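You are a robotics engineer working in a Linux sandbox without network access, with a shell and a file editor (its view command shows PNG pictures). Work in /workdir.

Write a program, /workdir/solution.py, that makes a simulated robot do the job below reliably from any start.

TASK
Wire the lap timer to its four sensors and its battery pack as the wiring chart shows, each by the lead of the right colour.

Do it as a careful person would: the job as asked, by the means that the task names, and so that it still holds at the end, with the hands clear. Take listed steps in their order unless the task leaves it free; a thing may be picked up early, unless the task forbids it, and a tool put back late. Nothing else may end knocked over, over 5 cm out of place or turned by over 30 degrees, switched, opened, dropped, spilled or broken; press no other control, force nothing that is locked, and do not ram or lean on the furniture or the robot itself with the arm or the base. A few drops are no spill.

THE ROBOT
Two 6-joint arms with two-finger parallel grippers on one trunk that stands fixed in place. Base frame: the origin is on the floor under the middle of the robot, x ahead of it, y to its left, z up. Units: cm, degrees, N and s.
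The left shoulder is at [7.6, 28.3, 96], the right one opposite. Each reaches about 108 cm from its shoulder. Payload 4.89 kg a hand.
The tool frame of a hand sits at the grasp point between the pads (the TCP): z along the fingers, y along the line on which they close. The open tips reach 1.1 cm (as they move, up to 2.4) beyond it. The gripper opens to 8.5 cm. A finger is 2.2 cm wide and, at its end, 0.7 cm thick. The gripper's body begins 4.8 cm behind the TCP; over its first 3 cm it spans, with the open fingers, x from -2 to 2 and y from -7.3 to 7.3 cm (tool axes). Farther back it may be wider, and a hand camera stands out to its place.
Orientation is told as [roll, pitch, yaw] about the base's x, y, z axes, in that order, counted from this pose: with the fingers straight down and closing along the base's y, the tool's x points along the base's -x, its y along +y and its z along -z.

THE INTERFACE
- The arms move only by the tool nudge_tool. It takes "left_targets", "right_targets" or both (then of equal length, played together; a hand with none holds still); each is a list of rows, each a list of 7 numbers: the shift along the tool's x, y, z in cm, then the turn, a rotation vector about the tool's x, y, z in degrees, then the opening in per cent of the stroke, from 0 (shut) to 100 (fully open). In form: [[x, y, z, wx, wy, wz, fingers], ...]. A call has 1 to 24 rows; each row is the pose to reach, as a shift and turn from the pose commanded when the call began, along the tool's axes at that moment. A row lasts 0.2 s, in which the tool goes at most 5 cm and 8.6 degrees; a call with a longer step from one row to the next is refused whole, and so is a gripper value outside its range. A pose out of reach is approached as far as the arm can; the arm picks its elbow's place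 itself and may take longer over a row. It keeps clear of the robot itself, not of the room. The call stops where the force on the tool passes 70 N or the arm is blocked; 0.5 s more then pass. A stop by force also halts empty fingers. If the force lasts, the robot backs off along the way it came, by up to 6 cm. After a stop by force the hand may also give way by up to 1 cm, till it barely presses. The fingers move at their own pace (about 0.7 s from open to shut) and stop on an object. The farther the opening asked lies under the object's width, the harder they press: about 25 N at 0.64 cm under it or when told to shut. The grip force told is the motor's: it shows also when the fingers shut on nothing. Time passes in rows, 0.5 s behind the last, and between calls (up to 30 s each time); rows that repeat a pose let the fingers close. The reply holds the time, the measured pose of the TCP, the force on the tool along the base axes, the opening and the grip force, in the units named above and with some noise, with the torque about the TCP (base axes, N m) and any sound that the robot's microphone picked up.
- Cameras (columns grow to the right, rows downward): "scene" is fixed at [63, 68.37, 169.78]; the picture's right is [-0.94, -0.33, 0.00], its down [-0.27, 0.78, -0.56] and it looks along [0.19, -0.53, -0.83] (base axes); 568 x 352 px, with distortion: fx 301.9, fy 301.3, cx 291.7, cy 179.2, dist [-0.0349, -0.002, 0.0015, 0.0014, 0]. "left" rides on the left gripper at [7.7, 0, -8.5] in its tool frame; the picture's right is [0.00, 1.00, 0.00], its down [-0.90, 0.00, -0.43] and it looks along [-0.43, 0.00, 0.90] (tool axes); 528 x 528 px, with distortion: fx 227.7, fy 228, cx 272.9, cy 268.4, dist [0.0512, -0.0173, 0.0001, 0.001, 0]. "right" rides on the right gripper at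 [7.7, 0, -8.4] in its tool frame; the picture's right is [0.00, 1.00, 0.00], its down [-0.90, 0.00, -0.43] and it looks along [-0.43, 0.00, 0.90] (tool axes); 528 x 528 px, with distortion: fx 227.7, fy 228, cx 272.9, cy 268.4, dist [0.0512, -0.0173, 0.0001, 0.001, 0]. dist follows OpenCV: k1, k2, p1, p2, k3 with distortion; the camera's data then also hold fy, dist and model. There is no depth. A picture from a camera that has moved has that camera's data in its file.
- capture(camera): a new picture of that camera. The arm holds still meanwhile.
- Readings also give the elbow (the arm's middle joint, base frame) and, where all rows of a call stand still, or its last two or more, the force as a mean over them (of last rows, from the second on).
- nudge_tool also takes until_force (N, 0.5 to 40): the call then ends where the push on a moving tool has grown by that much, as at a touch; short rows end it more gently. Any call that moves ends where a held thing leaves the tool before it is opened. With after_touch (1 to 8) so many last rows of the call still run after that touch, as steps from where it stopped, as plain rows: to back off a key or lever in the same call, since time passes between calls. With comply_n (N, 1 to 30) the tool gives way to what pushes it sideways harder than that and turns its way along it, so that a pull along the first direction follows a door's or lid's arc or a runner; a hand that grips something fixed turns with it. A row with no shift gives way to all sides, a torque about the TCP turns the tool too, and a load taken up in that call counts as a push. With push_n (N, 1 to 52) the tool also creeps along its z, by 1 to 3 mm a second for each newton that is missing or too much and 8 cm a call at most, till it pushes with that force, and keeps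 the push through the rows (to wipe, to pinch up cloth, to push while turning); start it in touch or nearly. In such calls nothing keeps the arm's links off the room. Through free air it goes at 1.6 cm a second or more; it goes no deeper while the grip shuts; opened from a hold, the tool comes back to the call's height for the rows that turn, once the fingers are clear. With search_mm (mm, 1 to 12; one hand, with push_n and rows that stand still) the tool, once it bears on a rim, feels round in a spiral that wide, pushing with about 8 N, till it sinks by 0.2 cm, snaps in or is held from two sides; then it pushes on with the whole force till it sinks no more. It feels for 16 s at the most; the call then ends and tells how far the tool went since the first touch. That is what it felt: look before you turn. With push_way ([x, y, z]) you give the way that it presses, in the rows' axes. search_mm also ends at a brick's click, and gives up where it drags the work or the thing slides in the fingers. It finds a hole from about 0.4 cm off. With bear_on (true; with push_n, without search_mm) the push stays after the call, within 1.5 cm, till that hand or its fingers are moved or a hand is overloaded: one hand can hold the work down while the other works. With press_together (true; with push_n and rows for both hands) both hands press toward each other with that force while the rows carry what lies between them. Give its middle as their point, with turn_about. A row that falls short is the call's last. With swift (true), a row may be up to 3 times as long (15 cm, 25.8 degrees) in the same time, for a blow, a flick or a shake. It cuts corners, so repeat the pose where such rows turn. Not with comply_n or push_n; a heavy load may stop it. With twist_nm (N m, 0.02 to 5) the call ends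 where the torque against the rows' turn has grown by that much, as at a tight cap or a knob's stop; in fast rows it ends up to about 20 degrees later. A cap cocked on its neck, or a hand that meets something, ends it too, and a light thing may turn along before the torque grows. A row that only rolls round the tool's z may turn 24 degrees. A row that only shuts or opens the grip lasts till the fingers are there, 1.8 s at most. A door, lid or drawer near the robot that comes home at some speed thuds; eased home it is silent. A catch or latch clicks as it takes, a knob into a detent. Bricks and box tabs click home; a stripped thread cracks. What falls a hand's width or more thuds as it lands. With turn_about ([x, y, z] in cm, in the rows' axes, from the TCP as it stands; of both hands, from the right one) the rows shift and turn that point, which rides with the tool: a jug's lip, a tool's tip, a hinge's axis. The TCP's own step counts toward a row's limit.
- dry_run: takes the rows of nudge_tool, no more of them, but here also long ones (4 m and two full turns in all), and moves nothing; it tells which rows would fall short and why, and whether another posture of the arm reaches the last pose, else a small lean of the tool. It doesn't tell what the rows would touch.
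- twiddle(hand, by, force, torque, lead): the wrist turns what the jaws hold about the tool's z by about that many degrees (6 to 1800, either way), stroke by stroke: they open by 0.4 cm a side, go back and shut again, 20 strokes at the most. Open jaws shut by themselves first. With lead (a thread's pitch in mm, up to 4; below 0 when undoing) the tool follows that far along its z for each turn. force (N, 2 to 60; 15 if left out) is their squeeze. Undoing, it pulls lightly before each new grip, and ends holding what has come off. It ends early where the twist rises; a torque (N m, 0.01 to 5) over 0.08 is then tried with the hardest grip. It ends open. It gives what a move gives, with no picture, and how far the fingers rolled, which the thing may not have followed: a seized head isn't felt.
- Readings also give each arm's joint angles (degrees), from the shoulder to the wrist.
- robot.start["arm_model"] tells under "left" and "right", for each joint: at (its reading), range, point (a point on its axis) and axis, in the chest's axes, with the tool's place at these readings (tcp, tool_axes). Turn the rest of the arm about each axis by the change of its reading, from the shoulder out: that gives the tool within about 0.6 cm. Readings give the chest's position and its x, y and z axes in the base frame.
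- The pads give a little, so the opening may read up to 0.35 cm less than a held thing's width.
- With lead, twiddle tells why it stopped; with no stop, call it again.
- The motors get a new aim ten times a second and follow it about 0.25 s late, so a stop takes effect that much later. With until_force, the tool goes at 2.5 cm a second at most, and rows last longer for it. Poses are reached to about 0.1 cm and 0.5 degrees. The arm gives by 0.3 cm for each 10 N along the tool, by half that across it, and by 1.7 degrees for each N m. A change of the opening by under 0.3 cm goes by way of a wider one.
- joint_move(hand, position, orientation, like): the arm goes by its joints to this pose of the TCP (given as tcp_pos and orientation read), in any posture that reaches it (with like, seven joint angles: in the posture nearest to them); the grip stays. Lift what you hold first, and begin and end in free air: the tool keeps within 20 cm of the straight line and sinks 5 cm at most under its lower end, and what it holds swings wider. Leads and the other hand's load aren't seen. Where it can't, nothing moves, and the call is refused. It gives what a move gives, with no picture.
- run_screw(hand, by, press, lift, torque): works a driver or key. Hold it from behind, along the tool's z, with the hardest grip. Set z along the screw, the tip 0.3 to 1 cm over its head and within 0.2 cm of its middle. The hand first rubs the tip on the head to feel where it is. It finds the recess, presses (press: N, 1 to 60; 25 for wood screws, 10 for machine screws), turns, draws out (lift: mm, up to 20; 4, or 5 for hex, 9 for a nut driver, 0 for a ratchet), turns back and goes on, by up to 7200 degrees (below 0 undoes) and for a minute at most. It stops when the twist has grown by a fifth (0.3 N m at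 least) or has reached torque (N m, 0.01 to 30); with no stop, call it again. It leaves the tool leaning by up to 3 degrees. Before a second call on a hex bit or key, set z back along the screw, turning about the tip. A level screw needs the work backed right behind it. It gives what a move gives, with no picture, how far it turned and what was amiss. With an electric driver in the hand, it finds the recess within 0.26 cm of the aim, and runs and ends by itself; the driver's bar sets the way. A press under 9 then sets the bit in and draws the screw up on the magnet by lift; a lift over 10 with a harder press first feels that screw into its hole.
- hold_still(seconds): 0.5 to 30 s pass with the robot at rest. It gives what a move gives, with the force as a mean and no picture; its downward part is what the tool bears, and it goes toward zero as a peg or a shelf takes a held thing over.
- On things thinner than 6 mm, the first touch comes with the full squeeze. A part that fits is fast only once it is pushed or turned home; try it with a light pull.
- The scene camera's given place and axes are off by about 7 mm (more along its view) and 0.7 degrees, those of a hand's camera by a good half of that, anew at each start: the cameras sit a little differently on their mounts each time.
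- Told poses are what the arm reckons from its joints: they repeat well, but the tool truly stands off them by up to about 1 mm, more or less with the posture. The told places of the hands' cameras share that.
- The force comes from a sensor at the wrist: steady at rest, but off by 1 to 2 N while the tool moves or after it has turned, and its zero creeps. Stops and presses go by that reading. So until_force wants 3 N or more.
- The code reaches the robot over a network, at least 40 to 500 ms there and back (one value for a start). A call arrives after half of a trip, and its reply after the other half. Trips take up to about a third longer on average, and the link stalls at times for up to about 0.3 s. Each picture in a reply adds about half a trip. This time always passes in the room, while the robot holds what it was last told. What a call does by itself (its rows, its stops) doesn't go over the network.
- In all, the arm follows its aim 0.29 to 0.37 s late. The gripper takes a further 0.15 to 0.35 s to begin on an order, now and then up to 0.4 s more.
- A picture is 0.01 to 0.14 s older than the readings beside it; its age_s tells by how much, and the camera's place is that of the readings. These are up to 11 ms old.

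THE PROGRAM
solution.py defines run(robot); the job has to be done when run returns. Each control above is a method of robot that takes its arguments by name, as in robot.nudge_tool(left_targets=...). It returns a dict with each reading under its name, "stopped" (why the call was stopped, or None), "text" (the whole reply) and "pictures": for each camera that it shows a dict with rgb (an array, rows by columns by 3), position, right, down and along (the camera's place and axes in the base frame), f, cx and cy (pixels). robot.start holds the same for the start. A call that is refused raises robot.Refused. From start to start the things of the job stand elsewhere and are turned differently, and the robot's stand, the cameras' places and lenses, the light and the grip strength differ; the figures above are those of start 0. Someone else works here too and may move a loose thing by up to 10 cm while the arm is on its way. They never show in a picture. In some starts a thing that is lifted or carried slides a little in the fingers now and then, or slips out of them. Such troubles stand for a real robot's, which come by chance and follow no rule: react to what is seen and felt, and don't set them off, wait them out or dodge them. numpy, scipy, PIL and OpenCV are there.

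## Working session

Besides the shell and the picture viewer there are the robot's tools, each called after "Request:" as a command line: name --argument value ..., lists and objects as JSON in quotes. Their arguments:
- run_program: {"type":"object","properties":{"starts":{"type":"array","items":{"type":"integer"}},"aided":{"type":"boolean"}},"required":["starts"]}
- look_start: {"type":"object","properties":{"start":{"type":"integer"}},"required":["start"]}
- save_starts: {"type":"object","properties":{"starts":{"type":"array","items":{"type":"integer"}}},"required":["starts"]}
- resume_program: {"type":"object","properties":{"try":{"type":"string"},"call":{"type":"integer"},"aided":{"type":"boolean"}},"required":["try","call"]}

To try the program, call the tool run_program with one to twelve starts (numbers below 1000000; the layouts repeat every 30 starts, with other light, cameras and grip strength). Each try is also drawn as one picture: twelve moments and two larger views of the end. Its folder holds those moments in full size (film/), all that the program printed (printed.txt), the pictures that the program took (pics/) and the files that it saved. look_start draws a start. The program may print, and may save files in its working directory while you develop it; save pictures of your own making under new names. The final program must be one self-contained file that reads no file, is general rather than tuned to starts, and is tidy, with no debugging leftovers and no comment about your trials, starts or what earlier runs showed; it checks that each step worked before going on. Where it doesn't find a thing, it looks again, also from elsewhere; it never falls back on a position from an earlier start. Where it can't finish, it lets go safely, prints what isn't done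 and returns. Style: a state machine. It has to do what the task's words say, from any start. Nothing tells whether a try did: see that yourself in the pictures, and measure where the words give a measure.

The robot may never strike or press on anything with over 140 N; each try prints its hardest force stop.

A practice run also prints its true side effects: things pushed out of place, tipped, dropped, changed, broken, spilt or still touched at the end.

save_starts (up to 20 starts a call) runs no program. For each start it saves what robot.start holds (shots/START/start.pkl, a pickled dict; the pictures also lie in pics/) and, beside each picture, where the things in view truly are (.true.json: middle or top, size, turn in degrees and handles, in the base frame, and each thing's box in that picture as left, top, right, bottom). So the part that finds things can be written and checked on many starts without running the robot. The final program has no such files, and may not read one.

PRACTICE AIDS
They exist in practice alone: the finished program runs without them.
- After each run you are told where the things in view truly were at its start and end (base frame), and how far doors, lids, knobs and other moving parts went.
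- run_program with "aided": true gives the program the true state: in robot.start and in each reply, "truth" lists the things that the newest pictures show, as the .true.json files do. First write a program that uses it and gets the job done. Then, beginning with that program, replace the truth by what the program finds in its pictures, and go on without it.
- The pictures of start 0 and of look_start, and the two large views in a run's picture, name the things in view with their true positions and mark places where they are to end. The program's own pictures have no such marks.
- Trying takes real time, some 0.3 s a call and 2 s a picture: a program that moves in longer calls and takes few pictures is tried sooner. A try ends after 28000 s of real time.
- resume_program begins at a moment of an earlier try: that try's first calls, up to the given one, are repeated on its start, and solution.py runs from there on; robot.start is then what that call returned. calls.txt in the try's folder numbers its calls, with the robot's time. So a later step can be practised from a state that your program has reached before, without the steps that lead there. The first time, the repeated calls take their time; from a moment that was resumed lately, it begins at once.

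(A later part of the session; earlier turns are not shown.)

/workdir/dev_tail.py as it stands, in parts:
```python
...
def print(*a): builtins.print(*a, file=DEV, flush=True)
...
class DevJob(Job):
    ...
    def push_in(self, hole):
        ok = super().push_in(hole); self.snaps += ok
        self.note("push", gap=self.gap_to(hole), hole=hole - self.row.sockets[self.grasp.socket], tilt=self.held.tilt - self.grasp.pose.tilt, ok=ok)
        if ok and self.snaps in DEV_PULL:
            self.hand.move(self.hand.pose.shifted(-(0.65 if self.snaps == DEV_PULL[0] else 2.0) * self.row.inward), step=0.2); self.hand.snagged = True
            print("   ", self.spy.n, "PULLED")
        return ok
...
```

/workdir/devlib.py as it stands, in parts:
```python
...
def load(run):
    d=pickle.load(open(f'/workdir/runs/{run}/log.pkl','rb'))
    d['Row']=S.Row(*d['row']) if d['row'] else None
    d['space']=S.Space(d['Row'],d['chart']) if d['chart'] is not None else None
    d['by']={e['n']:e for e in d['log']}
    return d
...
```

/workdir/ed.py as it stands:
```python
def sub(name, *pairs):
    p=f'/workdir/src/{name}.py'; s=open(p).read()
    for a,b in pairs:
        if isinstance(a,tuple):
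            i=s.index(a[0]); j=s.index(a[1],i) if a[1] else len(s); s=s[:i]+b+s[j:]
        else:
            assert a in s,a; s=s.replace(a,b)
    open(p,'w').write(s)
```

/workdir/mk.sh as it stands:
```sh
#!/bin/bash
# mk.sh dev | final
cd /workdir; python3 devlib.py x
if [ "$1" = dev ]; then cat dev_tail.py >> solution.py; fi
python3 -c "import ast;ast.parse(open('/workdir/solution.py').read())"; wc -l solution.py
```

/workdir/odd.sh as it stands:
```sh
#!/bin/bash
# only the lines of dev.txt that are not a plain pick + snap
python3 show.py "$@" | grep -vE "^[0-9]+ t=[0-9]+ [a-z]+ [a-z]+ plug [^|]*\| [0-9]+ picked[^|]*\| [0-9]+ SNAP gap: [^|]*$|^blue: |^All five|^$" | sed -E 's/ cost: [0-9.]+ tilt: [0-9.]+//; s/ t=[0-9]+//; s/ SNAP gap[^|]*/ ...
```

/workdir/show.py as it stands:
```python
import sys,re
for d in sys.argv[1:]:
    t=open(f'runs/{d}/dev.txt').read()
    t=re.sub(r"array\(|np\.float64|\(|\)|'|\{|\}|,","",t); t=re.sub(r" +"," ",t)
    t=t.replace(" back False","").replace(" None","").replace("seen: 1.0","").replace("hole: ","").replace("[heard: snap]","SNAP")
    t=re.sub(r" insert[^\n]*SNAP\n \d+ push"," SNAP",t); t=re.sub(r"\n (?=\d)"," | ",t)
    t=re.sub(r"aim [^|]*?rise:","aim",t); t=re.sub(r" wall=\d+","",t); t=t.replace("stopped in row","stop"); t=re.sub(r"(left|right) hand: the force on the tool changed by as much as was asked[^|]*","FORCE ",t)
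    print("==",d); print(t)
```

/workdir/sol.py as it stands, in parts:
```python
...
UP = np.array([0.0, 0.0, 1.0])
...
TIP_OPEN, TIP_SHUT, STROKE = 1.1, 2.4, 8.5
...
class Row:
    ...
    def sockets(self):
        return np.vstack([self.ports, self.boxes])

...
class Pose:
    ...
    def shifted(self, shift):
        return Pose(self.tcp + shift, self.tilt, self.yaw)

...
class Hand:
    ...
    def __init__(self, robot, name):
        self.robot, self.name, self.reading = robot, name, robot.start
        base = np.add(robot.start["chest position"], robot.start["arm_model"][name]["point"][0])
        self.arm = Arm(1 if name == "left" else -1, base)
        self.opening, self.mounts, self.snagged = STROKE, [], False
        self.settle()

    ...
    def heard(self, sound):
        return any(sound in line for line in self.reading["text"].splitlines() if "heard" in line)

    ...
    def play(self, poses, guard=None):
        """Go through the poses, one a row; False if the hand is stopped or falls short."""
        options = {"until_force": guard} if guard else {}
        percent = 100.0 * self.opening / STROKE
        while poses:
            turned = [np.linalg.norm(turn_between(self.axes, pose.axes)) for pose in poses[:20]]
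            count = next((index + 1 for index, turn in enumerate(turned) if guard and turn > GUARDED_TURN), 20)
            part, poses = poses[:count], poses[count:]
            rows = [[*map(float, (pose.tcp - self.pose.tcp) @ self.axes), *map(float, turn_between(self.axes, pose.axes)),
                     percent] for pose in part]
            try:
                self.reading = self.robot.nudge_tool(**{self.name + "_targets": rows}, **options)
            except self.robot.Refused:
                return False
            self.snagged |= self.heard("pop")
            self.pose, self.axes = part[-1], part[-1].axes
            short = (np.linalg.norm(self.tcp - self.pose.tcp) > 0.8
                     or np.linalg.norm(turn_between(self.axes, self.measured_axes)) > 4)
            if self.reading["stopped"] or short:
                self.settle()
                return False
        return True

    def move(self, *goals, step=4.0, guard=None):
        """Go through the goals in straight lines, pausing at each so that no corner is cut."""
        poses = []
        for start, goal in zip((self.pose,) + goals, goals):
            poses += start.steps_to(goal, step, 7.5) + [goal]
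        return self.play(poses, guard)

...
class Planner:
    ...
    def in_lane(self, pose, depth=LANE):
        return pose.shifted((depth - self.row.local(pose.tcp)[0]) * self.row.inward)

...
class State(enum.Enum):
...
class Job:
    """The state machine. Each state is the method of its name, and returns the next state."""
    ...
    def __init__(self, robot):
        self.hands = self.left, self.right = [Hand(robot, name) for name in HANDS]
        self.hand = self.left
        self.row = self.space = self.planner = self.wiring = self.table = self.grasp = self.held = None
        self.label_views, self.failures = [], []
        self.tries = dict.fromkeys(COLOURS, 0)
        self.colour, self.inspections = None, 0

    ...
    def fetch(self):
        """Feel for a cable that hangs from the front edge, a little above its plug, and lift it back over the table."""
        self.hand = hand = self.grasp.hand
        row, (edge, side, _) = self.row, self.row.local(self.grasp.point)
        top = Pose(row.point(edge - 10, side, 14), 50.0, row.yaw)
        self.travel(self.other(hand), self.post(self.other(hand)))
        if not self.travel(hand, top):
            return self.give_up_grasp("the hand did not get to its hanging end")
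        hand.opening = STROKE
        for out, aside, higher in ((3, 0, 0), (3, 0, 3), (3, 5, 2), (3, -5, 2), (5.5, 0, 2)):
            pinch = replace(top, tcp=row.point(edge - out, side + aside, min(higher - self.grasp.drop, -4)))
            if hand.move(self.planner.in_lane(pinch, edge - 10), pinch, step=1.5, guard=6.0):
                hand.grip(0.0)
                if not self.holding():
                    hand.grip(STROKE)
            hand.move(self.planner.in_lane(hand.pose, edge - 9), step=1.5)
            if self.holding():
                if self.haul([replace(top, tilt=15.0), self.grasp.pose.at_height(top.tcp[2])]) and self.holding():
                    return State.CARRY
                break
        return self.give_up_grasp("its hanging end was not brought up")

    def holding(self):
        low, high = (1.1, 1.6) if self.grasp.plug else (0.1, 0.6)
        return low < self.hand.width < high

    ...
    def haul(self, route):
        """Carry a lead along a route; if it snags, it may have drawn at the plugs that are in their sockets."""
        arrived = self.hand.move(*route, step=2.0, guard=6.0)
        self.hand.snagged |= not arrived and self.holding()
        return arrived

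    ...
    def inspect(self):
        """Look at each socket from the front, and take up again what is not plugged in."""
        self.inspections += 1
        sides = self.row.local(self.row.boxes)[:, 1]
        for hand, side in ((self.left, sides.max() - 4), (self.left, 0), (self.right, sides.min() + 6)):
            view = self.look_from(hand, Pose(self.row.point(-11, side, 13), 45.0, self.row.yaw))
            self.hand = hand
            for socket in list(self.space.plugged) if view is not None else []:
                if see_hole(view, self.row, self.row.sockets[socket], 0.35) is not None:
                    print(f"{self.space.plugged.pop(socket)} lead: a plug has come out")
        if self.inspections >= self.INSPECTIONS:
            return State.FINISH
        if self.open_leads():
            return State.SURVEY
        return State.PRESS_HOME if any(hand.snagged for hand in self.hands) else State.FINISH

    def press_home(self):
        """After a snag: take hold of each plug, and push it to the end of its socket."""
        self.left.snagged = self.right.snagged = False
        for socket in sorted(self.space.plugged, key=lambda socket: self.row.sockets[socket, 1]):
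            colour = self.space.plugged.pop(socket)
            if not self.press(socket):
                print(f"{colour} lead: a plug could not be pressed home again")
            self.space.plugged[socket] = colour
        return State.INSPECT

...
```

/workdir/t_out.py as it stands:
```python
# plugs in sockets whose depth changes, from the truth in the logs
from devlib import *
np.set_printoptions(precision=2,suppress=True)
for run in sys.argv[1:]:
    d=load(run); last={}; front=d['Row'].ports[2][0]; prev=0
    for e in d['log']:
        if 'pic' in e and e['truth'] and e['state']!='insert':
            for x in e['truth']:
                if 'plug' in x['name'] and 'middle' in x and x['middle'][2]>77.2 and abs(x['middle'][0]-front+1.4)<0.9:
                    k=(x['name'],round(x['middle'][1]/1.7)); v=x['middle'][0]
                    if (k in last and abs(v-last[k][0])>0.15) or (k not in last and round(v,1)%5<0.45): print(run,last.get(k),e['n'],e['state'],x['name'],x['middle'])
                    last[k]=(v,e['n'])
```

```bash
cd /workdir && python3 - <<'E'
from devlib import *
d=load('026_start25'); o=[]
for e in d['log']:
    if 'pic' in e and e['truth'] and e['n']>170:
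        for x in e['truth']:
            if 'yellow plug' in x['name']:
                if not o: print(x)
                m=x.get('middle') or x.get('top') or x.get('pos')
                if m and abs(m[1]+16)<0.5: o.append(f"{e['n']}:{m[0]}")
print(' '.join(o))
E
cat t_calls.py
```

```text
{'name': 'yellow plug', 'centre': [80.6, -16.0, 77.6], 'size': [1.4, 1.4, 4.8], 'yaw': -90.0, 'tilt': 91, 'foot_top_z': [76.6, 78.5]}
{'name': 'yellow plug', 'centre': [71.5, -43.8, 74.6], 'size': [1.4, 1.4, 4.8], 'yaw': -159.0, 'tilt': 90, 'foot_top_z': [73.7, 75.6]}
{'name': 'yellow plug', 'centre': [80.6, -16.0, 77.6], 'size': [1.4, 1.4, 4.8], 'yaw': -90.0, 'tilt': 91, 'foot_top_z': [76.6, 78.5]}
{'name': 'yellow plug', 'centre': [71.5, -43.8, 74.6], 'size': [1.4, 1.4, 4.8], 'yaw': -159.0, 'tilt': 90, 'foot_top_z': [73.7, 75.6]}
{'name': 'yellow plug', 'centre': [80.6, -16.0, 77.6], 'size': [1.4, 1.4, 4.8], 'yaw': -90.0, 'tilt': 91, 'foot_top_z': [76.6, 78.5]}
{'name': 'yellow plug', 'centre': [71.5, -43.8, 74.6], 'size': [1.4, 1.4, 4.8], 'yaw': -159.0, 'tilt': 90, 'foot_top_z': [73.7, 75.6]}
{'name': 'yellow plug', 'centre': [80.6, -16.0, 77.6], 'size': [1.4, 1.4, 4.8], 'yaw': -90.0, 'tilt': 91, 'foot_top_z': [76.6, 78.5]}
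{'name': 'yellow plug', 'centre': [71.5, -43.8, 74.6], 'size': [1.4, 1.4, 4.8], 'yaw': -159.0, 'tilt': 90, 'foot_top_z': [73.7, 75.6]}
{'name': 'yellow plug', 'centre': [80.3, -16.0, 77.6], 'size': [1.4, 1.4, 4.8], 'yaw': -90.0, 'tilt': 91, 'foot_top_z': [76.6, 78.5]}
{'name': 'yellow plug', 'centre': [73.2, -19.0, 74.6], 'size': [1.4, 1.4, 4.8], 'yaw': -163.0, 'tilt': 90, 'foot_top_z': [73.7, 75.6]}
{'name': 'yellow plug', 'centre': [80.3, -16.0, 77.6], 'size': [1.4, 1.4, 4.8], 'yaw': -90.0, 'tilt': 91, 'foot_top_z': [76.6, 78.5]}
{'name': 'yellow plug', 'centre': [73.2, -19.0, 74.6], 'size': [1.4, 1.4, 4.8], 'yaw': -163.0, 'tilt': 90, 'foot_top_z': [73.7, 75.6]}
{'name': 'yellow plug', 'centre': [80.3, -16.0, 77.6], 'size': [1.4, 1.4, 4.8], 'yaw': -90.0, 'tilt': 91, 'foot_top_z': [76.6, 78.5]}
{'name': 'yellow plug', 'centre': [73.2, -19.0, 74.6], 'size': [1.4, 1.4, 4.8], 'yaw': -163.0, 'tilt': 90, 'foot_top_z': [73.7, 75.6]}
{'name': 'yellow plug', 'centre': [80.3, -16.0, 77.6], 'size': [1.4, 1.4, 4.8], 'yaw': -90.0, 'tilt': 91, 'foot_top_z': [76.6, 78.5]}
{'name': 'yellow plug', 'centre': [73.2, -19.0, 74.6], 'size': [1.4, 1.4, 4.8], 'yaw': -163.0, 'tilt': 90, 'foot_top_z': [73.7, 75.6]}
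{'name': 'yellow plug', 'centre': [80.3, -16.0, 77.6], 'size': [1.4, 1.4, 4.8], 'yaw': -90.0, 'tilt': 91, 'foot_top_z': [76.6, 78.5]}
{'name': 'yellow plug', 'centre': [79.8, -42.7, 74.7], 'size': [1.4, 1.4, 4.8], 'yaw': -159.0, 'tilt': 90, 'foot_top_z': [73.9, 75.5]}
{'name': 'yellow plug', 'centre': [80.3, -16.0, 77.6], 'size': [1.4, 1.4, 4.8], 'yaw': -90.0, 'tilt': 91, 'foot_top_z': [76.6, 78.5]}
{'name': 'yellow plug', 'centre': [79.8, -42.7, 74.7], 'size': [1.4, 1.4, 4.8], 'yaw': -159.0, 'tilt': 90, 'foot_top_z': [73.9, 75.5]}
{'name': 'yellow plug', 'centre': [80.3, -16.0, 77.6], 'size': [1.4, 1.4, 4.8], 'yaw': -90.0, 'tilt': 91, 'foot_top_z': [76.6, 78.5]}
{'name': 'yellow plug', 'centre': [79.8, -42.7, 74.7], 'size': [1.4, 1.4, 4.8], 'yaw': -159.0, 'tilt': 90, 'foot_top_z': [73.9, 75.5]}
{'name': 'yellow plug', 'centre': [80.3, -16.0, 77.6], 'size': [1.4, 1.4, 4.8], 'yaw': -90.0, 'tilt': 91, 'foot_top_z': [76.6, 78.5]}
{'name': 'yellow plug', 'centre': [79.8, -42.7, 74.7], 'size': [1.4, 1.4, 4.8], 'yaw': -159.0, 'tilt': 90, 'foot_top_z': [73.9, 75.5]}
{'name': 'yellow plug', 'centre': [80.3, -16.0, 77.6], 'size': [1.4, 1.4, 4.8], 'yaw': -90.0, 'tilt': 91, 'foot_top_z': [76.6, 78.5]}
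{'name': 'yellow plug', 'centre': [76.6, -2.7, 77.0], 'size': [1.4, 1.4, 4.8], 'yaw': -89.0, 'tilt': 90, 'foot_top_z': [76.1, 77.8]}
{'name': 'yellow plug', 'centre': [80.3, -16.0, 77.6], 'size': [1.4, 1.4, 4.8], 'yaw': -90.0, 'tilt': 91, 'foot_top_z': [76.6, 78.5]}
{'name': 'yellow plug', 'centre': [80.6, -2.8, 77.5], 'size': [1.4, 1.4, 4.8], 'yaw': -90.0, 'tilt': 92, 'foot_top_z': [76.6, 78.5]}
{'name': 'yellow plug', 'centre': [80.3, -16.0, 77.6], 'size': [1.4, 1.4, 4.8], 'yaw': -90.0, 'tilt': 91, 'foot_top_z': [76.6, 78.5]}
{'name': 'yellow plug', 'centre': [80.6, -2.8, 77.5], 'size': [1.4, 1.4, 4.8], 'yaw': -90.0, 'tilt': 92, 'foot_top_z': [76.6, 78.5]}
{'name': 'yellow plug', 'centre': [80.3, -16.0, 77.6], 'size': [1.4, 1.4, 4.8], 'yaw': -90.0, 'tilt': 91, 'foot_top_z': [76.6, 78.5]}
{'name': 'yellow plug', 'centre': [80.6, -2.8, 77.5], 'size': [1.4, 1.4, 4.8], 'yaw': -90.0, 'tilt': 92, 'foot_top_z': [76.6, 78.5]}
{'name': 'yellow plug', 'centre': [80.3, -16.0, 77.6], 'size': [1.4, 1.4, 4.8], 'yaw': -90.0, 'tilt': 91, 'foot_top_z': [76.6, 78.5]}
{'name': 'yellow plug', 'centre': [80.6, -2.8, 77.5], 'size': [1.4, 1.4, 4.8], 'yaw': -90.0, 'tilt': 92, 'foot_top_z': [76.6, 78.5]}
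{'name': 'yellow plug', 'centre': [80.3, -16.0, 77.6], 'size': [1.4, 1.4, 4.8], 'yaw': -90.0, 'tilt': 91, 'foot_top_z': [76.6, 78.5]}
{'name': 'yellow plug', 'centre': [80.6, -2.8, 77.5], 'size': [1.4, 1.4, 4.8], 'yaw': -90.0, 'tilt': 92, 'foot_top_z': [76.6, 78.5]}
{'name': 'yellow plug', 'centre': [80.3, -16.0, 77.6], 'size': [1.4, 1.4, 4.8], 'yaw': -90.0, 'tilt': 91, 'foot_top_z': [76.6, 78.5]}
{'name': 'yellow plug', 'centre': [80.6, -2.8, 77.5], 'size': [1.4, 1.4, 4.8], 'yaw': -90.0, 'tilt': 92, 'foot_top_z': [76.6, 78.5]}
{'name': 'yellow plug', 'centre': [80.3, -16.0, 77.6], 'size': [1.4, 1.4, 4.8], 'yaw': -90.0, 'tilt': 91, 'foot_top_z': [76.6, 78.5]}
{'name': 'yellow plug', 'centre': [80.6, -2.8, 77.5], 'size': [1.4, 1.4, 4.8], 'yaw': -90.0, 'tilt': 92, 'foot_top_z': [76.6, 78.5]}
{'name': 'yellow plug', 'centre': [80.3, -16.0, 77.6], 'size': [1.4, 1.4, 4.8], 'yaw': -90.0, 'tilt': 91, 'foot_top_z': [76.6, 78.5]}
{'name': 'yellow plug', 'centre': [80.6, -2.8, 77.5], 'size': [1.4, 1.4, 4.8], 'yaw': -90.0, 'tilt': 92, 'foot_top_z': [76.6, 78.5]}
{'name': 'yellow plug', 'centre': [80.3, -16.0, 77.6], 'size': [1.4, 1.4, 4.8], 'yaw': -90.0, 'tilt': 91, 'foot_top_z': [76.6, 78.5]}
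{'name': 'yellow plug', 'centre': [80.6, -2.8, 77.5], 'size': [1.4, 1.4, 4.8], 'yaw': -90.0, 'tilt': 92, 'foot_top_z': [76.6, 78.5]}
{'name': 'yellow plug', 'centre': [80.3, -16.0, 77.6], 'size': [1.4, 1.4, 4.8], 'yaw': -90.0, 'tilt': 91, 'foot_top_z': [76.6, 78.5]}
{'name': 'yellow plug', 'centre': [80.6, -2.8, 77.5], 'size': [1.4, 1.4, 4.8], 'yaw': -90.0, 'tilt': 92, 'foot_top_z': [76.6, 78.5]}
{'name': 'yellow plug', 'centre': [80.3, -16.0, 77.6], 'size': [1.4, 1.4, 4.8], 'yaw': -90.0, 'tilt': 91, 'foot_top_z': [76.6, 78.5]}
{'name': 'yellow plug', 'centre': [80.6, -2.8, 77.5], 'size': [1.4, 1.4, 4.8], 'yaw': -90.0, 'tilt': 92, 'foot_top_z': [76.6, 78.5]}
{'name': 'yellow plug', 'centre': [80.3, -16.0, 77.6], 'size': [1.4, 1.4, 4.8], 'yaw': -90.0, 'tilt': 91, 'foot_top_z': [76.6, 78.5]}
{'name': 'yellow plug', 'centre': [80.6, -2.8, 77.5], 'size': [1.4, 1.4, 4.8], 'yaw': -90.0, 'tilt': 92, 'foot_top_z': [76.6, 78.5]}
{'name': 'yellow plug', 'centre': [80.3, -16.0, 77.6], 'size': [1.4, 1.4, 4.8], 'yaw': -90.0, 'tilt': 91, 'foot_top_z': [76.6, 78.5]}
{'name': 'yellow plug', 'centre': [80.6, -2.8, 77.5], 'size': [1.4, 1.4, 4.8], 'yaw': -90.0, 'tilt': 92, 'foot_top_z': [76.6, 78.5]}
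{'name': 'yellow plug', 'centre': [80.3, -16.0, 77.6], 'size': [1.4, 1.4, 4.8], 'yaw': -90.0, 'tilt': 91, 'foot_top_z': [76.6, 78.5]}
{'name': 'yellow plug', 'centre': [80.6, -2.8, 77.5], 'size': [1.4, 1.4, 4.8], 'yaw': -90.0, 'tilt': 92, 'foot_top_z': [76.6, 78.5]}
{'name': 'yellow plug', 'centre': [80.3, -16.0, 77.6], 'size': [1.4, 1.4, 4.8], 'yaw': -90.0, 'tilt': 91, 'foot_top_z': [76.6, 78.5]}
{'name': 'yellow plug', 'centre': [80.6, -2.8, 77.5], 'size': [1.4, 1.4, 4.8], 'yaw': -90.0, 'tilt': 92, 'foot_top_z': [76.6, 78.5]}
{'name': 'yellow plug', 'centre': [80.3, -16.0, 77.6], 'size': [1.4, 1.4, 4.8], 'yaw': -90.0, 'tilt': 91, 'foot_top_z': [76.6, 78.5]}
{'name': 'yellow plug', 'centre': [80.6, -2.8, 77.5], 'size': [1.4, 1.4, 4.8], 'yaw': -90.0, 'tilt': 92, 'foot_top_z': [76.6, 78.5]}
{'name': 'yellow plug', 'centre': [80.3, -16.0, 77.6], 'size': [1.4, 1.4, 4.8], 'yaw': -90.0, 'tilt': 91, 'foot_top_z': [76.6, 78.5]}
{'name': 'yellow plug', 'centre': [80.6, -2.8, 77.5], 'size': [1.4, 1.4, 4.8], 'yaw': -90.0, 'tilt': 92, 'foot_top_z': [76.6, 78.5]}
{'name': 'yellow plug', 'centre': [80.3, -16.0, 77.6], 'size': [1.4, 1.4, 4.8], 'yaw': -90.0, 'tilt': 91, 'foot_top_z': [76.6, 78.5]}
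{'name': 'yellow plug', 'centre': [80.6, -2.8, 77.5], 'size': [1.4, 1.4, 4.8], 'yaw': -90.0, 'tilt': 92, 'foot_top_z': [76.6, 78.5]}
{'name': 'yellow plug', 'centre': [80.3, -16.0, 77.6], 'size': [1.4, 1.4, 4.8], 'yaw': -90.0, 'tilt': 91, 'foot_top_z': [76.6, 78.5]}
{'name': 'yellow plug', 'centre': [80.6, -2.8, 77.5], 'size': [1.4, 1.4, 4.8], 'yaw': -90.0, 'tilt': 92, 'foot_top_z': [76.6, 78.5]}
{'name': 'yellow plug', 'centre': [80.3, -16.0, 77.6], 'size': [1.4, 1.4, 4.8], 'yaw': -90.0, 'tilt': 91, 'foot_top_z': [76.6, 78.5]}
{'name': 'yellow plug', 'centre': [80.6, -2.8, 77.5], 'size': [1.4, 1.4, 4.8], 'yaw': -90.0, 'tilt': 92, 'foot_top_z': [76.6, 78.5]}
{'name': 'yellow plug', 'centre': [80.3, -16.0, 77.6], 'size': [1.4, 1.4, 4.8], 'yaw': -90.0, 'tilt': 91, 'foot_top_z': [76.6, 78.5]}
{'name': 'yellow plug', 'centre': [80.6, -2.8, 77.5], 'size': [1.4, 1.4, 4.8], 'yaw': -90.0, 'tilt': 92, 'foot_top_z': [76.6, 78.5]}
{'name': 'yellow plug', 'centre': [80.3, -16.0, 77.6], 'size': [1.4, 1.4, 4.8], 'yaw': -90.0, 'tilt': 91, 'foot_top_z': [76.6, 78.5]}
{'name': 'yellow plug', 'centre': [80.6, -2.8, 77.5], 'size': [1.4, 1.4, 4.8], 'yaw': -90.0, 'tilt': 92, 'foot_top_z': [76.6, 78.5]}
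{'name': 'yellow plug', 'centre': [80.3, -16.0, 77.6], 'size': [1.4, 1.4, 4.8], 'yaw': -90.0, 'tilt': 91, 'foot_top_z': [76.6, 78.5]}
{'name': 'yellow plug', 'centre': [80.6, -2.8, 77.5], 'size': [1.4, 1.4, 4.8], 'yaw': -90.0, 'tilt': 92, 'foot_top_z': [76.6, 78.5]}
{'name': 'yellow plug', 'centre': [80.3, -16.0, 77.6], 'size': [1.4, 1.4, 4.8], 'yaw': -90.0, 'tilt': 91, 'foot_top_z': [76.6, 78.5]}
{'name': 'yellow plug', 'centre': [80.6, -2.8, 77.5], 'size': [1.4, 1.4, 4.8], 'yaw': -90.0, 'tilt': 92, 'foot_top_z': [76.6, 78.5]}
{'name': 'yellow plug', 'centre': [80.3, -16.0, 77.6], 'size': [1.4, 1.4, 4.8], 'yaw': -90.0, 'tilt': 91, 'foot_top_z': [76.6, 78.5]}
{'name': 'yellow plug', 'centre': [80.6, -2.8, 77.5], 'size': [1.4, 1.4, 4.8], 'yaw': -90.0, 'tilt': 92, 'foot_top_z': [76.6, 78.5]}
{'name': 'yellow plug', 'centre': [80.3, -16.0, 77.6], 'size': [1.4, 1.4, 4.8], 'yaw': -90.0, 'tilt': 91, 'foot_top_z': [76.6, 78.5]}
{'name': 'yellow plug', 'centre': [80.6, -2.8, 77.5], 'size': [1.4, 1.4, 4.8], 'yaw': -90.0, 'tilt': 92, 'foot_top_z': [76.6, 78.5]}
{'name': 'yellow plug', 'centre': [80.3, -16.0, 77.6], 'size': [1.4, 1.4, 4.8], 'yaw': -90.0, 'tilt': 91, 'foot_top_z': [76.6, 78.5]}
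{'name': 'yellow plug', 'centre': [80.6, -2.8, 77.5], 'size': [1.4, 1.4, 4.8], 'yaw': -90.0, 'tilt': 92, 'foot_top_z': [76.6, 78.5]}
{'name': 'yellow plug', 'centre': [80.3, -16.0, 77.6], 'size': [1.4, 1.4, 4.8], 'yaw': -90.0, 'tilt': 91, 'foot_top_z': [76.6, 78.5]}
{'name': 'yellow plug', 'centre': [80.6, -2.8, 77.5], 'size': [1.4, 1.4, 4.8], 'yaw': -90.0, 'tilt': 92, 'foot_top_z': [76.6, 78.5]}
{'name': 'yellow plug', 'centre': [80.3, -16.0, 77.6], 'size': [1.4, 1.4, 4.8], 'yaw': -90.0, 'tilt': 91, 'foot_top_z': [76.6, 78.5]}
{'name': 'yellow plug', 'centre': [80.6, -2.8, 77.5], 'size': [1.4, 1.4, 4.8], 'yaw': -90.0, 'tilt': 92, 'foot_top_z': [76.6, 78.5]}
{'name': 'yellow plug', 'centre': [80.3, -16.0, 77.6], 'size': [1.4, 1.4, 4.8], 'yaw': -90.0, 'tilt': 91, 'foot_top_z': [76.6, 78.5]}
{'name': 'yellow plug', 'centre': [80.6, -2.8, 77.5], 'size': [1.4, 1.4, 4.8], 'yaw': -90.0, 'tilt': 92, 'foot_top_z': [76.6, 78.5]}
{'name': 'yellow plug', 'centre': [80.3, -16.0, 77.6], 'size': [1.4, 1.4, 4.8], 'yaw': -90.0, 'tilt': 91, 'foot_top_z': [76.6, 78.5]}
{'name': 'yellow plug', 'centre': [80.6, -2.8, 77.5], 'size': [1.4, 1.4, 4.8], 'yaw': -90.0, 'tilt': 92, 'foot_top_z': [76.6, 78.5]}
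{'name': 'yellow plug', 'centre': [80.3, -16.0, 77.6], 'size': [1.4, 1.4, 4.8], 'yaw': -90.0, 'tilt': 91, 'foot_top_z': [76.6, 78.5]}
{'name': 'yellow plug', 'centre': [80.6, -2.8, 77.6], 'size': [1.4, 1.4, 4.8], 'yaw': -90.0, 'tilt': 91, 'foot_top_z': [76.6, 78.5]}
{'name': 'yellow plug', 'centre': [80.3, -16.0, 77.6], 'size': [1.4, 1.4, 4.8], 'yaw': -90.0, 'tilt': 91, 'foot_top_z': [76.6, 78.5]}
{'name': 'yellow plug', 'centre': [80.6, -2.8, 77.6], 'size': [1.4, 1.4, 4.8], 'yaw': -90.0, 'tilt': 91, 'foot_top_z': [76.6, 78.5]}
{'name': 'yellow plug', 'centre': [80.3, -16.0, 77.6], 'size': [1.4, 1.4, 4.8], 'yaw': -90.0, 'tilt': 91, 'foot_top_z': [76.6, 78.5]}
{'name': 'yellow plug', 'centre': [80.6, -2.8, 77.6], 'size': [1.4, 1.4, 4.8], 'yaw': -90.0, 'tilt': 91, 'foot_top_z': [76.6, 78.5]}
{'name': 'yellow plug', 'centre': [80.3, -16.0, 77.6], 'size': [1.4, 1.4, 4.8], 'yaw': -90.0, 'tilt': 91, 'foot_top_z': [76.6, 78.5]}
{'name': 'yellow plug', 'centre': [80.6, -2.8, 77.6], 'size': [1.4, 1.4, 4.8], 'yaw': -90.0, 'tilt': 91, 'foot_top_z': [76.6, 78.5]}
{'name': 'yellow plug', 'centre': [80.3, -16.0, 77.6], 'size': [1.4, 1.4, 4.8], 'yaw': -90.0, 'tilt': 91, 'foot_top_z': [76.6, 78.5]}
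{'name': 'yellow plug', 'centre': [80.6, -2.8, 77.6], 'size': [1.4, 1.4, 4.8], 'yaw': -90.0, 'tilt': 91, 'foot_top_z': [76.6, 78.5]}
{'name': 'yellow plug', 'centre': [80.3, -16.0, 77.6], 'size': [1.4, 1.4, 4.8], 'yaw': -90.0, 'tilt': 91, 'foot_top_z': [76.6, 78.5]}
{'name': 'yellow plug', 'centre': [80.6, -2.8, 77.6], 'size': [1.4, 1.4, 4.8], 'yaw': -90.0, 'tilt': 91, 'foot_top_z': [76.6, 78.5]}
{'name': 'yellow plug', 'centre': [80.3, -16.0, 77.6], 'size': [1.4, 1.4, 4.8], 'yaw': -90.0, 'tilt': 91, 'foot_top_z': [76.6, 78.5]}
{'name': 'yellow plug', 'centre': [80.6, -2.8, 77.6], 'size': [1.4, 1.4, 4.8], 'yaw': -90.0, 'tilt': 91, 'foot_top_z': [76.6, 78.5]}
{'name': 'yellow plug', 'centre': [80.3, -16.0, 77.6], 'size': [1.4, 1.4, 4.8], 'yaw': -90.0, 'tilt': 91, 'foot_top_z': [76.6, 78.5]}
{'name': 'yellow plug', 'centre': [80.6, -2.8, 77.6], 'size': [1.4, 1.4, 4.8], 'yaw': -90.0, 'tilt': 91, 'foot_top_z': [76.6, 78.5]}
{'name': 'yellow plug', 'centre': [80.3, -16.0, 77.6], 'size': [1.4, 1.4, 4.8], 'yaw': -90.0, 'tilt': 91, 'foot_top_z': [76.6, 78.5]}
{'name': 'yellow plug', 'centre': [80.6, -2.8, 77.6], 'size': [1.4, 1.4, 4.8], 'yaw': -90.0, 'tilt': 91, 'foot_top_z': [76.6, 78.5]}
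{'name': 'yellow plug', 'centre': [80.3, -16.0, 77.6], 'size': [1.4, 1.4, 4.8], 'yaw': -90.0, 'tilt': 91, 'foot_top_z': [76.6, 78.5]}
{'name': 'yellow plug', 'centre': [80.6, -2.8, 77.6], 'size': [1.4, 1.4, 4.8], 'yaw': -90.0, 'tilt': 91, 'foot_top_z': [76.6, 78.5]}
{'name': 'yellow plug', 'centre': [80.3, -16.0, 77.6], 'size': [1.4, 1.4, 4.8], 'yaw': -90.0, 'tilt': 91, 'foot_top_z': [76.6, 78.5]}
{'name': 'yellow plug', 'centre': [80.6, -2.8, 77.6], 'size': [1.4, 1.4, 4.8], 'yaw': -90.0, 'tilt': 91, 'foot_top_z': [76.6, 78.5]}
{'name': 'yellow plug', 'centre': [80.3, -16.0, 77.6], 'size': [1.4, 1.4, 4.8], 'yaw': -90.0, 'tilt': 91, 'foot_top_z': [76.6, 78.5]}
{'name': 'yellow plug', 'centre': [80.6, -2.8, 77.6], 'size': [1.4, 1.4, 4.8], 'yaw': -90.0, 'tilt': 91, 'foot_top_z': [76.6, 78.5]}
{'name': 'yellow plug', 'centre': [80.3, -16.0, 77.6], 'size': [1.4, 1.4, 4.8], 'yaw': -90.0, 'tilt': 91, 'foot_top_z': [76.6, 78.5]}
{'name': 'yellow plug', 'centre': [80.6, -2.8, 77.6], 'size': [1.4, 1.4, 4.8], 'yaw': -90.0, 'tilt': 91, 'foot_top_z': [76.6, 78.5]}
{'name': 'yellow plug', 'centre': [80.3, -16.0, 77.6], 'size': [1.4, 1.4, 4.8], 'yaw': -90.0, 'tilt': 91, 'foot_top_z': [76.6, 78.5]}
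{'name': 'yellow plug', 'centre': [80.6, -2.8, 77.6], 'size': [1.4, 1.4, 4.8], 'yaw': -90.0, 'tilt': 91, 'foot_top_z': [76.6, 78.5]}
{'name': 'yellow plug', 'centre': [80.3, -16.0, 77.6], 'size': [1.4, 1.4, 4.8], 'yaw': -90.0, 'tilt': 91, 'foot_top_z': [76.6, 78.5]}
{'name': 'yellow plug', 'centre': [80.6, -2.8, 77.6], 'size': [1.4, 1.4, 4.8], 'yaw': -90.0, 'tilt': 91, 'foot_top_z': [76.6, 78.5]}
{'name': 'yellow plug', 'centre': [80.3, -16.0, 77.6], 'size': [1.4, 1.4, 4.8], 'yaw': -90.0, 'tilt': 91, 'foot_top_z': [76.6, 78.5]}
{'name': 'yellow plug', 'centre': [80.6, -2.8, 77.6], 'size': [1.4, 1.4, 4.8], 'yaw': -90.0, 'tilt': 91, 'foot_top_z': [76.6, 78.5]}
{'name': 'yellow plug', 'centre': [80.3, -16.0, 77.6], 'size': [1.4, 1.4, 4.8], 'yaw': -90.0, 'tilt': 91, 'foot_top_z': [76.6, 78.5]}
{'name': 'yellow plug', 'centre': [80.6, -2.8, 77.6], 'size': [1.4, 1.4, 4.8], 'yaw': -90.0, 'tilt': 91, 'foot_top_z': [76.6, 78.5]}
{'name': 'yellow plug', 'centre': [80.3, -16.0, 77.6], 'size': [1.4, 1.4, 4.8], 'yaw': -90.0, 'tilt': 91, 'foot_top_z': [76.6, 78.5]}
{'name': 'yellow plug', 'centre': [80.6, -2.8, 77.6], 'size': [1.4, 1.4, 4.8], 'yaw': -90.0, 'tilt': 91, 'foot_top_z': [76.6, 78.5]}
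{'name': 'yellow plug', 'centre': [80.3, -16.0, 77.6], 'size': [1.4, 1.4, 4.8], 'yaw': -90.0, 'tilt': 91, 'foot_top_z': [76.6, 78.5]}
{'name': 'yellow plug', 'centre': [80.6, -2.8, 77.6], 'size': [1.4, 1.4, 4.8], 'yaw': -90.0, 'tilt': 91, 'foot_top_z': [76.6, 78.5]}
{'name': 'yellow plug', 'centre': [80.3, -16.0, 77.6], 'size': [1.4, 1.4, 4.8], 'yaw': -90.0, 'tilt': 91, 'foot_top_z': [76.6, 78.5]}
{'name': 'yellow plug', 'centre': [80.6, -2.8, 77.6], 'size': [1.4, 1.4, 4.8], 'yaw': -90.0, 'tilt': 91, 'foot_top_z': [76.6, 78.5]}
{'name': 'yellow plug', 'centre': [80.3, -16.0, 77.6], 'size': [1.4, 1.4, 4.8], 'yaw': -90.0, 'tilt': 91, 'foot_top_z': [76.6, 78.5]}
{'name': 'yellow plug', 'centre': [80.6, -2.8, 77.6], 'size': [1.4, 1.4, 4.8], 'yaw': -90.0, 'tilt': 91, 'foot_top_z': [76.6, 78.5]}

from devlib import *
np.set_printoptions(linewidth=200,precision=2,suppress=True)
d=load(sys.argv[1])
for n in range(int(sys.argv[2]),int(sys.argv[3])):
    e=d['by'][n]; r=e['reading']
    if 'pic' in e:
        print(n,'pic',e['state'],[ (t['centre'],t['yaw'],t['tilt']) for t in e['truth'] or [] if t['name']==e['colour']+' plug']); continue
    h='left' if 'left_targets' in e['kw'] else 'right'
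    print(n,e['state'],h[0],np.array(r[h+'_tcp_pos']),np.array(r[h+'_orientation']).round(),np.array(r[h+'_ft_force']),r[h+'_width'],(r['stopped'] or '')[:18],*[l for l in r['text'].splitlines() if 'heard' in l])
```

```bash
cd /workdir && python3 - <<'E'
from ed import sub
sub('g_arms',
("self.opening, self.mounts, self.snagged = STROKE, [], False","self.opening, self.mounts, self.popped = STROKE, [], False"),
("""self.snagged |= self.heard("pop")""","""self.popped |= self.heard("pop")"""))
sub('i_job',
("""        self.label_views, self.failures = [], []
""","""        self.label_views, self.failures, self.strained = [], [], set()
"""),
("""        self.hand.snagged |= not arrived and self.holding()
""","""        if not arrived and self.holding():
            self.strained.update(self.space.plugged)
        elif self.grasp.plug is None:
            self.strained.update(self.space.plugged.keys() & self.wiring[self.colour])
"""),
('''"""Carry a lead along a route; if it snags, it may have drawn at the plugs that are in their sockets."""''',
 '''"""Carry a lead along a route, and note the sockets at which a snag or a pull at the cable may have drawn."""'''),
("""        return State.PRESS_HOME if any(hand.snagged for hand in self.hands) else State.FINISH
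""","""        if any(hand.popped for hand in self.hands):
            self.strained.update(self.space.plugged)
        return State.PRESS_HOME if self.strained else State.FINISH
"""),
(('''        """After a snag: take hold of each plug''',"            colour = self.space.plugged.pop(socket)"),
'''        """Take hold of each plug that may have been drawn at, and push it to the end of its socket."""
        sockets, self.strained = self.space.plugged.keys() & self.strained, set()
        self.left.popped = self.right.popped = False
        for socket in sorted(sockets, key=lambda socket: self.row.sockets[socket, 1]):
'''),
("""            hand.move(self.planner.in_lane(hand.pose, edge - 9), step=1.5)
""","""            hand.move(self.planner.in_lane(hand.pose, edge - 9).shifted(3 * UP), step=1.5)
"""))
p='/workdir/dev_tail.py'; s=open(p).read()
s=s.replace("self.hand.snagged = True","self.hand.popped = True"); open(p,'w').write(s)
p='/workdir/t_out.py'; s=open(p).read()
s=s.replace("'middle'","'centre'"); open(p,'w').write(s)
E
./mk.sh dev; python3 t_out.py $(cd runs; ls -d 015* 017* 018* 020* 021* 026*) | head -12 | cut -c1-120; python3 t_calls.py 026_start29 163 179 | cut -c1-150 | grep -v carry;  python3 t_calls.py 026_start29 276 282 | cut -c1-150
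```

```text
1713 solution.py
018_start13 None 364 survey blue plug [80.4, 13.0, 77.7]
020_start25 None 136 survey green plug [80.3, 0.6, 77.5]
020_start25 (80.3, 536) 575 inspect green plug [80.6, 0.6, 77.6]
020_start26 None 147 survey blue plug [80.3, 10.8, 77.6]
020_start26 (80.3, 577) 616 inspect blue plug [80.6, 10.8, 77.6]
020_start28 None 133 survey yellow plug [80.3, -21.0, 77.6]
020_start28 (80.3, 574) 601 inspect yellow plug [80.6, -21.0, 77.5]
020_start29 None 259 survey blue plug [80.3, 18.0, 77.6]
020_start29 (80.3, 777) 822 inspect blue plug [80.6, 18.0, 77.6]
021_start26 (80.6, 118) 133 survey red plug [80.4, 7.5, 77.6]
021_start26 (80.4, 558) 609 inspect red plug [80.6, 7.4, 77.6]
021_start26 (80.4, 558) 609 inspect white plug [80.6, 16.5, 77.7]
163 pick r [69.79  6.15 76.66] [  0. -20. 145.] [-0.4 -0.2 -0.2] 2.89 
164 pick r [69.79  6.15 76.66] [  0. -20. 145.] [-0.6 -0.2 -0.1] 1.37 
174 insert r [75.51 -4.45 78.98] [  0. -20.   0.] [0.7 0.2 0. ] 1.33 
175 pic insert [([75.6, -4.4, 77.4], 126.0, 69), ([69.4, -31.3, 74.6], 10.0, 90)]
176 insert r [77.38 -4.42 79.18] [  0. -37.  -0.] [-0.6 -0.2 -0.8] 1.33 
177 insert r [79.57 -4.44 79.24] [  0. -36.  -0.] [-11.2  -0.9   2.9] 1.33 
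178 insert r [76.92 -4.51 79.15] [  0. -36.  -0.] [ 0.2  0.5 -0.5] 1.33 
276 insert r [75.93 17.95 79.09] [ -0. -20.  -0.] [ 0.4 -0.4 -0.3] 1.29 
277 pic insert [([80.6, 5.8, 77.6], -90.0, 91), ([76.4, 18.0, 77.3], -96.0, 77)]
278 insert r [77.86 18.   79.43] [  0. -30.  -0.] [-0.8  0.  -0.6] 1.29 
279 insert r [79.49 17.94 79.35] [  0. -30.  -0.] [-0.5  0.1 -0.5] 1.29 stopped in row 15 
280 insert r [79.52 17.97 79.34] [ -0. -30.  -0.] [-1.5 -1.4 -1.4] 1.29 stopped in row 7 (
281 insert r [76.58 17.92 79.46] [ -0. -31.  -0.] [0.7 0.2 0.2] 1.29 
```

```bash
cd /workdir
sed -i 's/^DEV_DROPS, DEV_EDGE, DEV_PULL, DEV_TUGS = .*/DEV_DROPS, DEV_EDGE, DEV_PULL, DEV_TUGS = 1, (2,), (), 5/' dev_tail.py && ./mk.sh dev
```

```text
1713 solution.py
```

Request:
run_program --starts '[3,10,16,23]' --aided true

```text
start 3: the program ran to its end; ended at 1345 s after 509 calls; force stops 1, the hardest at 70 N; side effects: none; picture: runs/027_start3/film.png
truly, at the start (base frame, cm): blue lead middle [85.4, -49.0, 74.3]; blue plug middle [94.3, -38.2, 74.7], turned -51.0 degrees; blue plug middle [97.9, -42.7, 74.7], turned -51.0 degrees; red lead middle [83.0, 33.5, 74.3]; red plug middle [96.9, 31.4, 74.7], turned -110.0 degrees; red plug middle [94.8, 26.0, 74.7], turned -110.0 degrees; white lead middle [95.9, 44.5, 74.5]; white plug middle [105.5, 54.1, 74.7], turned -54.0 degrees; white plug middle [108.9, 49.4, 74.7], turned -54.0 degrees; green lead middle [84.8, 47.2, 74.3]; green plug middle [98.7, 49.3, 74.7], turned -93.0 degrees; green plug middle [98.3, 43.5, 74.7], turned -93.0 degrees; yellow lead middle [84.3, -28.3, 74.3]; yellow plug middle [98.6, -27.6, 74.7], turned -106.0 degrees; yellow plug middle [97.0, -33.2, 74.7], turned -106.0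 degrees
truly, at the end (base frame, cm): blue lead middle [77.0, -8.0, 76.6]; blue plug middle [85.6, 10.8, 77.6], turned 90.0 degrees; blue plug middle [75.4, -32.2, 74.6], turned 8.0 degrees; red lead middle [74.4, -2.8, 76.0]; red plug middle [85.6, 7.4, 77.6], turned -90.0 degrees; red plug middle [85.6, -9.5, 77.6], turned -90.0 degrees; white lead middle [73.9, 10.2, 75.3]; white plug middle [85.6, 4.0, 77.6], turned 90.0 degrees; white plug middle [85.6, 16.5, 77.6], turned -89.0 degrees; green lead middle [74.6, -8.8, 76.7]; green plug middle [85.6, 0.6, 77.6], turned -90.0 degrees; yellow lead middle [72.4, -10.8, 75.4]; yellow plug middle [85.6, -2.8, 77.6], turned -90.0 degrees; wiring chart middle [111.6, 3.9, 92.3], turned -91.0 degrees
{'red': 4, 'green': 3, 'blue': 14, 'yellow': 4, 'white': 2} 9

start 10: the program ran to its end; ended at 1852 s after 638 calls; force stops 0; side effects: none; picture: runs/027_start10/film.png
truly, at the start (base frame, cm): blue lead middle [96.2, -42.8, 74.3]; blue plug middle [108.3, -35.9, 74.7], turned -72.0 degrees; blue plug middle [110.1, -41.4, 74.7], turned -72.0 degrees; red lead middle [85.3, 17.7, 74.3]; red plug middle [97.6, 19.1, 74.7], turned -74.0 degrees; red plug middle [99.2, 13.5, 74.7], turned -74.0 degrees; white lead middle [77.1, 34.2, 74.3]; white plug middle [87.2, 43.9, 74.7], turned -58.0 degrees; white plug middle [90.3, 38.9, 74.7], turned -58.0 degrees; green lead middle [91.2, 22.2, 74.3]; green plug middle [104.8, 24.8, 74.7], turned -93.0 degrees; green plug middle [104.5, 18.9, 74.7], turned -93.0 degrees; yellow lead middle [86.0, -37.7, 74.3]; yellow plug middle [97.3, -28.6, 74.7], turned -81.0 degrees; yellow plug middle [98.3, -34.3, 74.7], turned -81.0 degrees
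truly, at the end (base frame, cm): blue lead middle [68.4, 6.3, 75.6]; blue plug middle [80.6, 0.8, 77.6], turned -90.0 degrees; blue plug middle [80.6, 13.0, 77.6], turned -90.0 degrees; red lead middle [69.4, -12.0, 76.0]; red plug middle [80.6, -19.5, 77.6], turned -89.0 degrees; red plug middle [80.5, -2.6, 77.7], turned 89.0 degrees; white lead middle [68.4, 1.2, 75.4]; white plug middle [80.6, -6.0, 77.6], turned -91.0 degrees; white plug middle [80.6, 6.5, 77.6], turned -90.0 degrees; green lead middle [69.9, -22.2, 75.2]; green plug middle [80.6, -32.5, 77.6], turned -90.0 degrees; green plug middle [80.6, -9.4, 77.6], turned -90.0 degrees; yellow lead middle [69.8, -19.1, 75.4]; yellow plug middle [80.6, -26.0, 77.5], turned -90.0 degrees; yellow plug middle [80.6, -12.8, 77.5], turned -91.0 degrees
{'red': 12, 'green': 6, 'blue': 2, 'yellow': 4, 'white': 2} 10

start 16: the program ran to its end; ended at 1511 s after 533 calls; force stops 0; side effects: none; picture: runs/027_start16/film.png
truly, at the start (base frame, cm): blue lead middle [73.5, -46.4, 74.3]; blue plug middle [87.1, -43.2, 74.7], turned -89.0 degrees; blue plug middle [87.3, -49.0, 74.7], turned -89.0 degrees; red lead middle [79.5, 22.5, 74.3]; red plug middle [90.8, 29.4, 74.7], turned -58.0 degrees; red plug middle [93.8, 24.5, 74.7], turned -58.0 degrees; white lead middle [86.2, 50.0, 74.3]; white plug middle [99.8, 53.3, 74.7], turned -88.0 degrees; white plug middle [100.0, 47.5, 74.7], turned -88.0 degrees; green lead middle [92.2, 41.8, 74.3]; green plug middle [106.2, 41.5, 74.7], turned -103.0 degrees; green plug middle [104.9, 35.8, 74.7], turned -103.0 degrees; yellow lead middle [93.7, -30.0, 74.3]; yellow plug middle [106.8, -23.8, 74.7], turned -96.0 degrees; yellow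 plug middle [106.2, -29.6, 74.7], turned -96.0 degrees
truly, at the end (base frame, cm): blue lead middle [68.4, 11.2, 75.4]; blue plug middle [80.6, 5.8, 77.6], turned -90.0 degrees; blue plug middle [80.6, 18.0, 77.6], turned -90.0 degrees; red lead middle [68.6, -5.6, 76.6]; red plug middle [80.6, 2.4, 77.6], turned -90.0 degrees; red plug middle [80.6, -14.5, 77.6], turned 91.0 degrees; white lead middle [68.9, 2.9, 76.6]; white plug middle [80.6, 11.5, 77.6], turned -90.0 degrees; white plug middle [80.6, -1.0, 77.6], turned -89.0 degrees; green lead middle [73.2, -13.8, 76.2]; green plug middle [80.6, -4.4, 77.6], turned -90.0 degrees; green plug middle [80.6, -27.5, 77.6], turned 90.0 degrees; yellow lead middle [71.2, -11.6, 76.4]; yellow plug middle [80.6, -7.8, 77.6], turned -90.0 degrees; yellow plug middle [80.6, -21.0, 77.6], turned -90.0 degrees
{'red': 9, 'green': 3, 'blue': 2, 'yellow': 2, 'white': 5} 10

start 23: the program ran to its end; ended at 1594 s after 549 calls; force stops 0; side effects: none; picture: runs/027_start23/film.png
truly, at the start (base frame, cm): blue lead middle [97.8, -48.4, 74.3]; blue plug middle [111.6, -46.3, 74.7], turned -93.0 degrees; blue plug middle [111.3, -52.0, 74.7], turned -93.0 degrees; red lead middle [81.9, 17.8, 74.3]; red plug middle [94.0, 22.6, 74.7], turned -66.0 degrees; red plug middle [96.4, 17.3, 74.7], turned -66.0 degrees; white lead middle [98.0, 30.0, 74.3]; white plug middle [109.3, 36.3, 74.7], turned -73.0 degrees; white plug middle [111.0, 30.7, 74.7], turned -73.0 degrees; green lead middle [77.1, 36.7, 74.3]; green plug middle [90.8, 33.7, 74.7], turned -114.0 degrees; green plug middle [88.4, 28.4, 74.7], turned -114.0 degrees; yellow lead middle [80.3, -36.7, 74.3]; yellow plug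 middle [94.8, -36.9, 74.7], turned -127.0 degrees; yellow plug middle [91.3, -41.6, 74.7], turned -127.0 degrees
truly, at the end (base frame, cm): blue lead middle [68.3, 8.1, 76.8]; blue plug middle [80.6, 13.0, 77.6], turned 90.0 degrees; blue plug middle [80.6, 0.8, 77.6], turned -90.0 degrees; red lead middle [68.9, -11.3, 75.9]; red plug middle [80.6, -2.6, 77.5], turned -90.0 degrees; red plug middle [80.6, -19.5, 77.6], turned 90.0 degrees; white lead middle [69.3, -0.2, 76.3]; white plug middle [80.6, 6.5, 77.6], turned -90.0 degrees; white plug middle [80.6, -6.0, 77.6], turned 90.0 degrees; green lead middle [70.8, -23.8, 76.5]; green plug middle [80.6, -32.5, 77.6], turned 93.0 degrees; green plug middle [80.6, -9.4, 77.5], turned -91.0 degrees; yellow lead middle [70.0, -18.0, 76.3]; yellow plug middle [80.6, -26.0, 77.6], turned 90.0 degrees; yellow plug middle [80.6, -12.8, 77.6], turned 90.0 degrees
{'red': 3, 'green': 8, 'blue': 4, 'yellow': 4, 'white': 2} 10
```

```bash
cd /workdir
./odd.sh 027_start3 | cut -c1-250 | tail -22
```

```text
74 blue right cable 4 drop 0 [ 82.44 -45.53] tilt 0 yaw 54 cost 7.0 [ 82.2 -39.49] 54 | 81 pk
94 blue right plug [ 84.67 -35.84] tilt 20 yaw 55 cost 0.0 0 | 101 pk | 105 DROP at [ 82. -51. 127.] | 106 carry [heard: thud]
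blue lead: it slipped in the fingers | 114 FORCED TUG
114 yellow right cable 13 drop 0 [ 85.37 -25.34] tilt 30 yaw 12 cost 7.0 [ 80.47 -42.55] 12
yellow lead: the fingers shut to 0.91 cm | 121 pk
128 yellow right plug [ 96.97 -33.28] tilt 20 yaw -15 cost 0.0 8 | 135 pk | 144 SNAP | 151 FORCED TUG
151 yellow right cable 5 drop 0 [72.76 -6.92] tilt 0 yaw 57 cost 7.0 [78.98 -2. ] 102 | 158 pk
215 red left plug [76.41 42.94] tilt 20 yaw 82 cost 0.0 7 | 222 pk | 224 EDGE DROP at [58. 29. 80.] | 225 carry [heard: thud]
red lead: slipped
245 red left cable 8 drop 20 [67.38 8.11] tilt 0 yaw 0 back True cost 7.0 [80.28 31. ] -90 | 253 fetched w: 0.24 calls: 8.0
314 green left plug [76.93 32.31] tilt 20 yaw 77 cost 3.0 [79.56 27.25] 45 | 321 pk
404 blue right cable 8 drop 0 [ 77.67 -45.2 ] tilt 0 yaw -68 cost 7.0 [ 82.2 -39.49] -68
blue lead: the fingers shut to 0.10 cm | 411 pk
422 blue right cable 13 drop 0 [ 75.96 -40.9 ] tilt 0 yaw -62 cost 7.0 [ 82.16 -33.49] -62 | 429 pk
473 blue right cable 1 drop 0 [76.71 -3.72] tilt 0 yaw -80 cost 7.0 [77.41 9.99] -80
blue lead: the hand did not get over it
487 blue
499 blue
yellow lead: a plug could not be pressed home again
red lead: a plug could not be pressed home again | 506 inspect stop 5 right hand: the force on the tool passed its limit at 70 N the reading [] | 507 inspect stop 2 left hand: the arm was blocked hand on the other arm; the commanded p []
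Not done: the blue leads.
end 509 red: 4 green: 3 blue: 14 yellow: 4 white: 2
```

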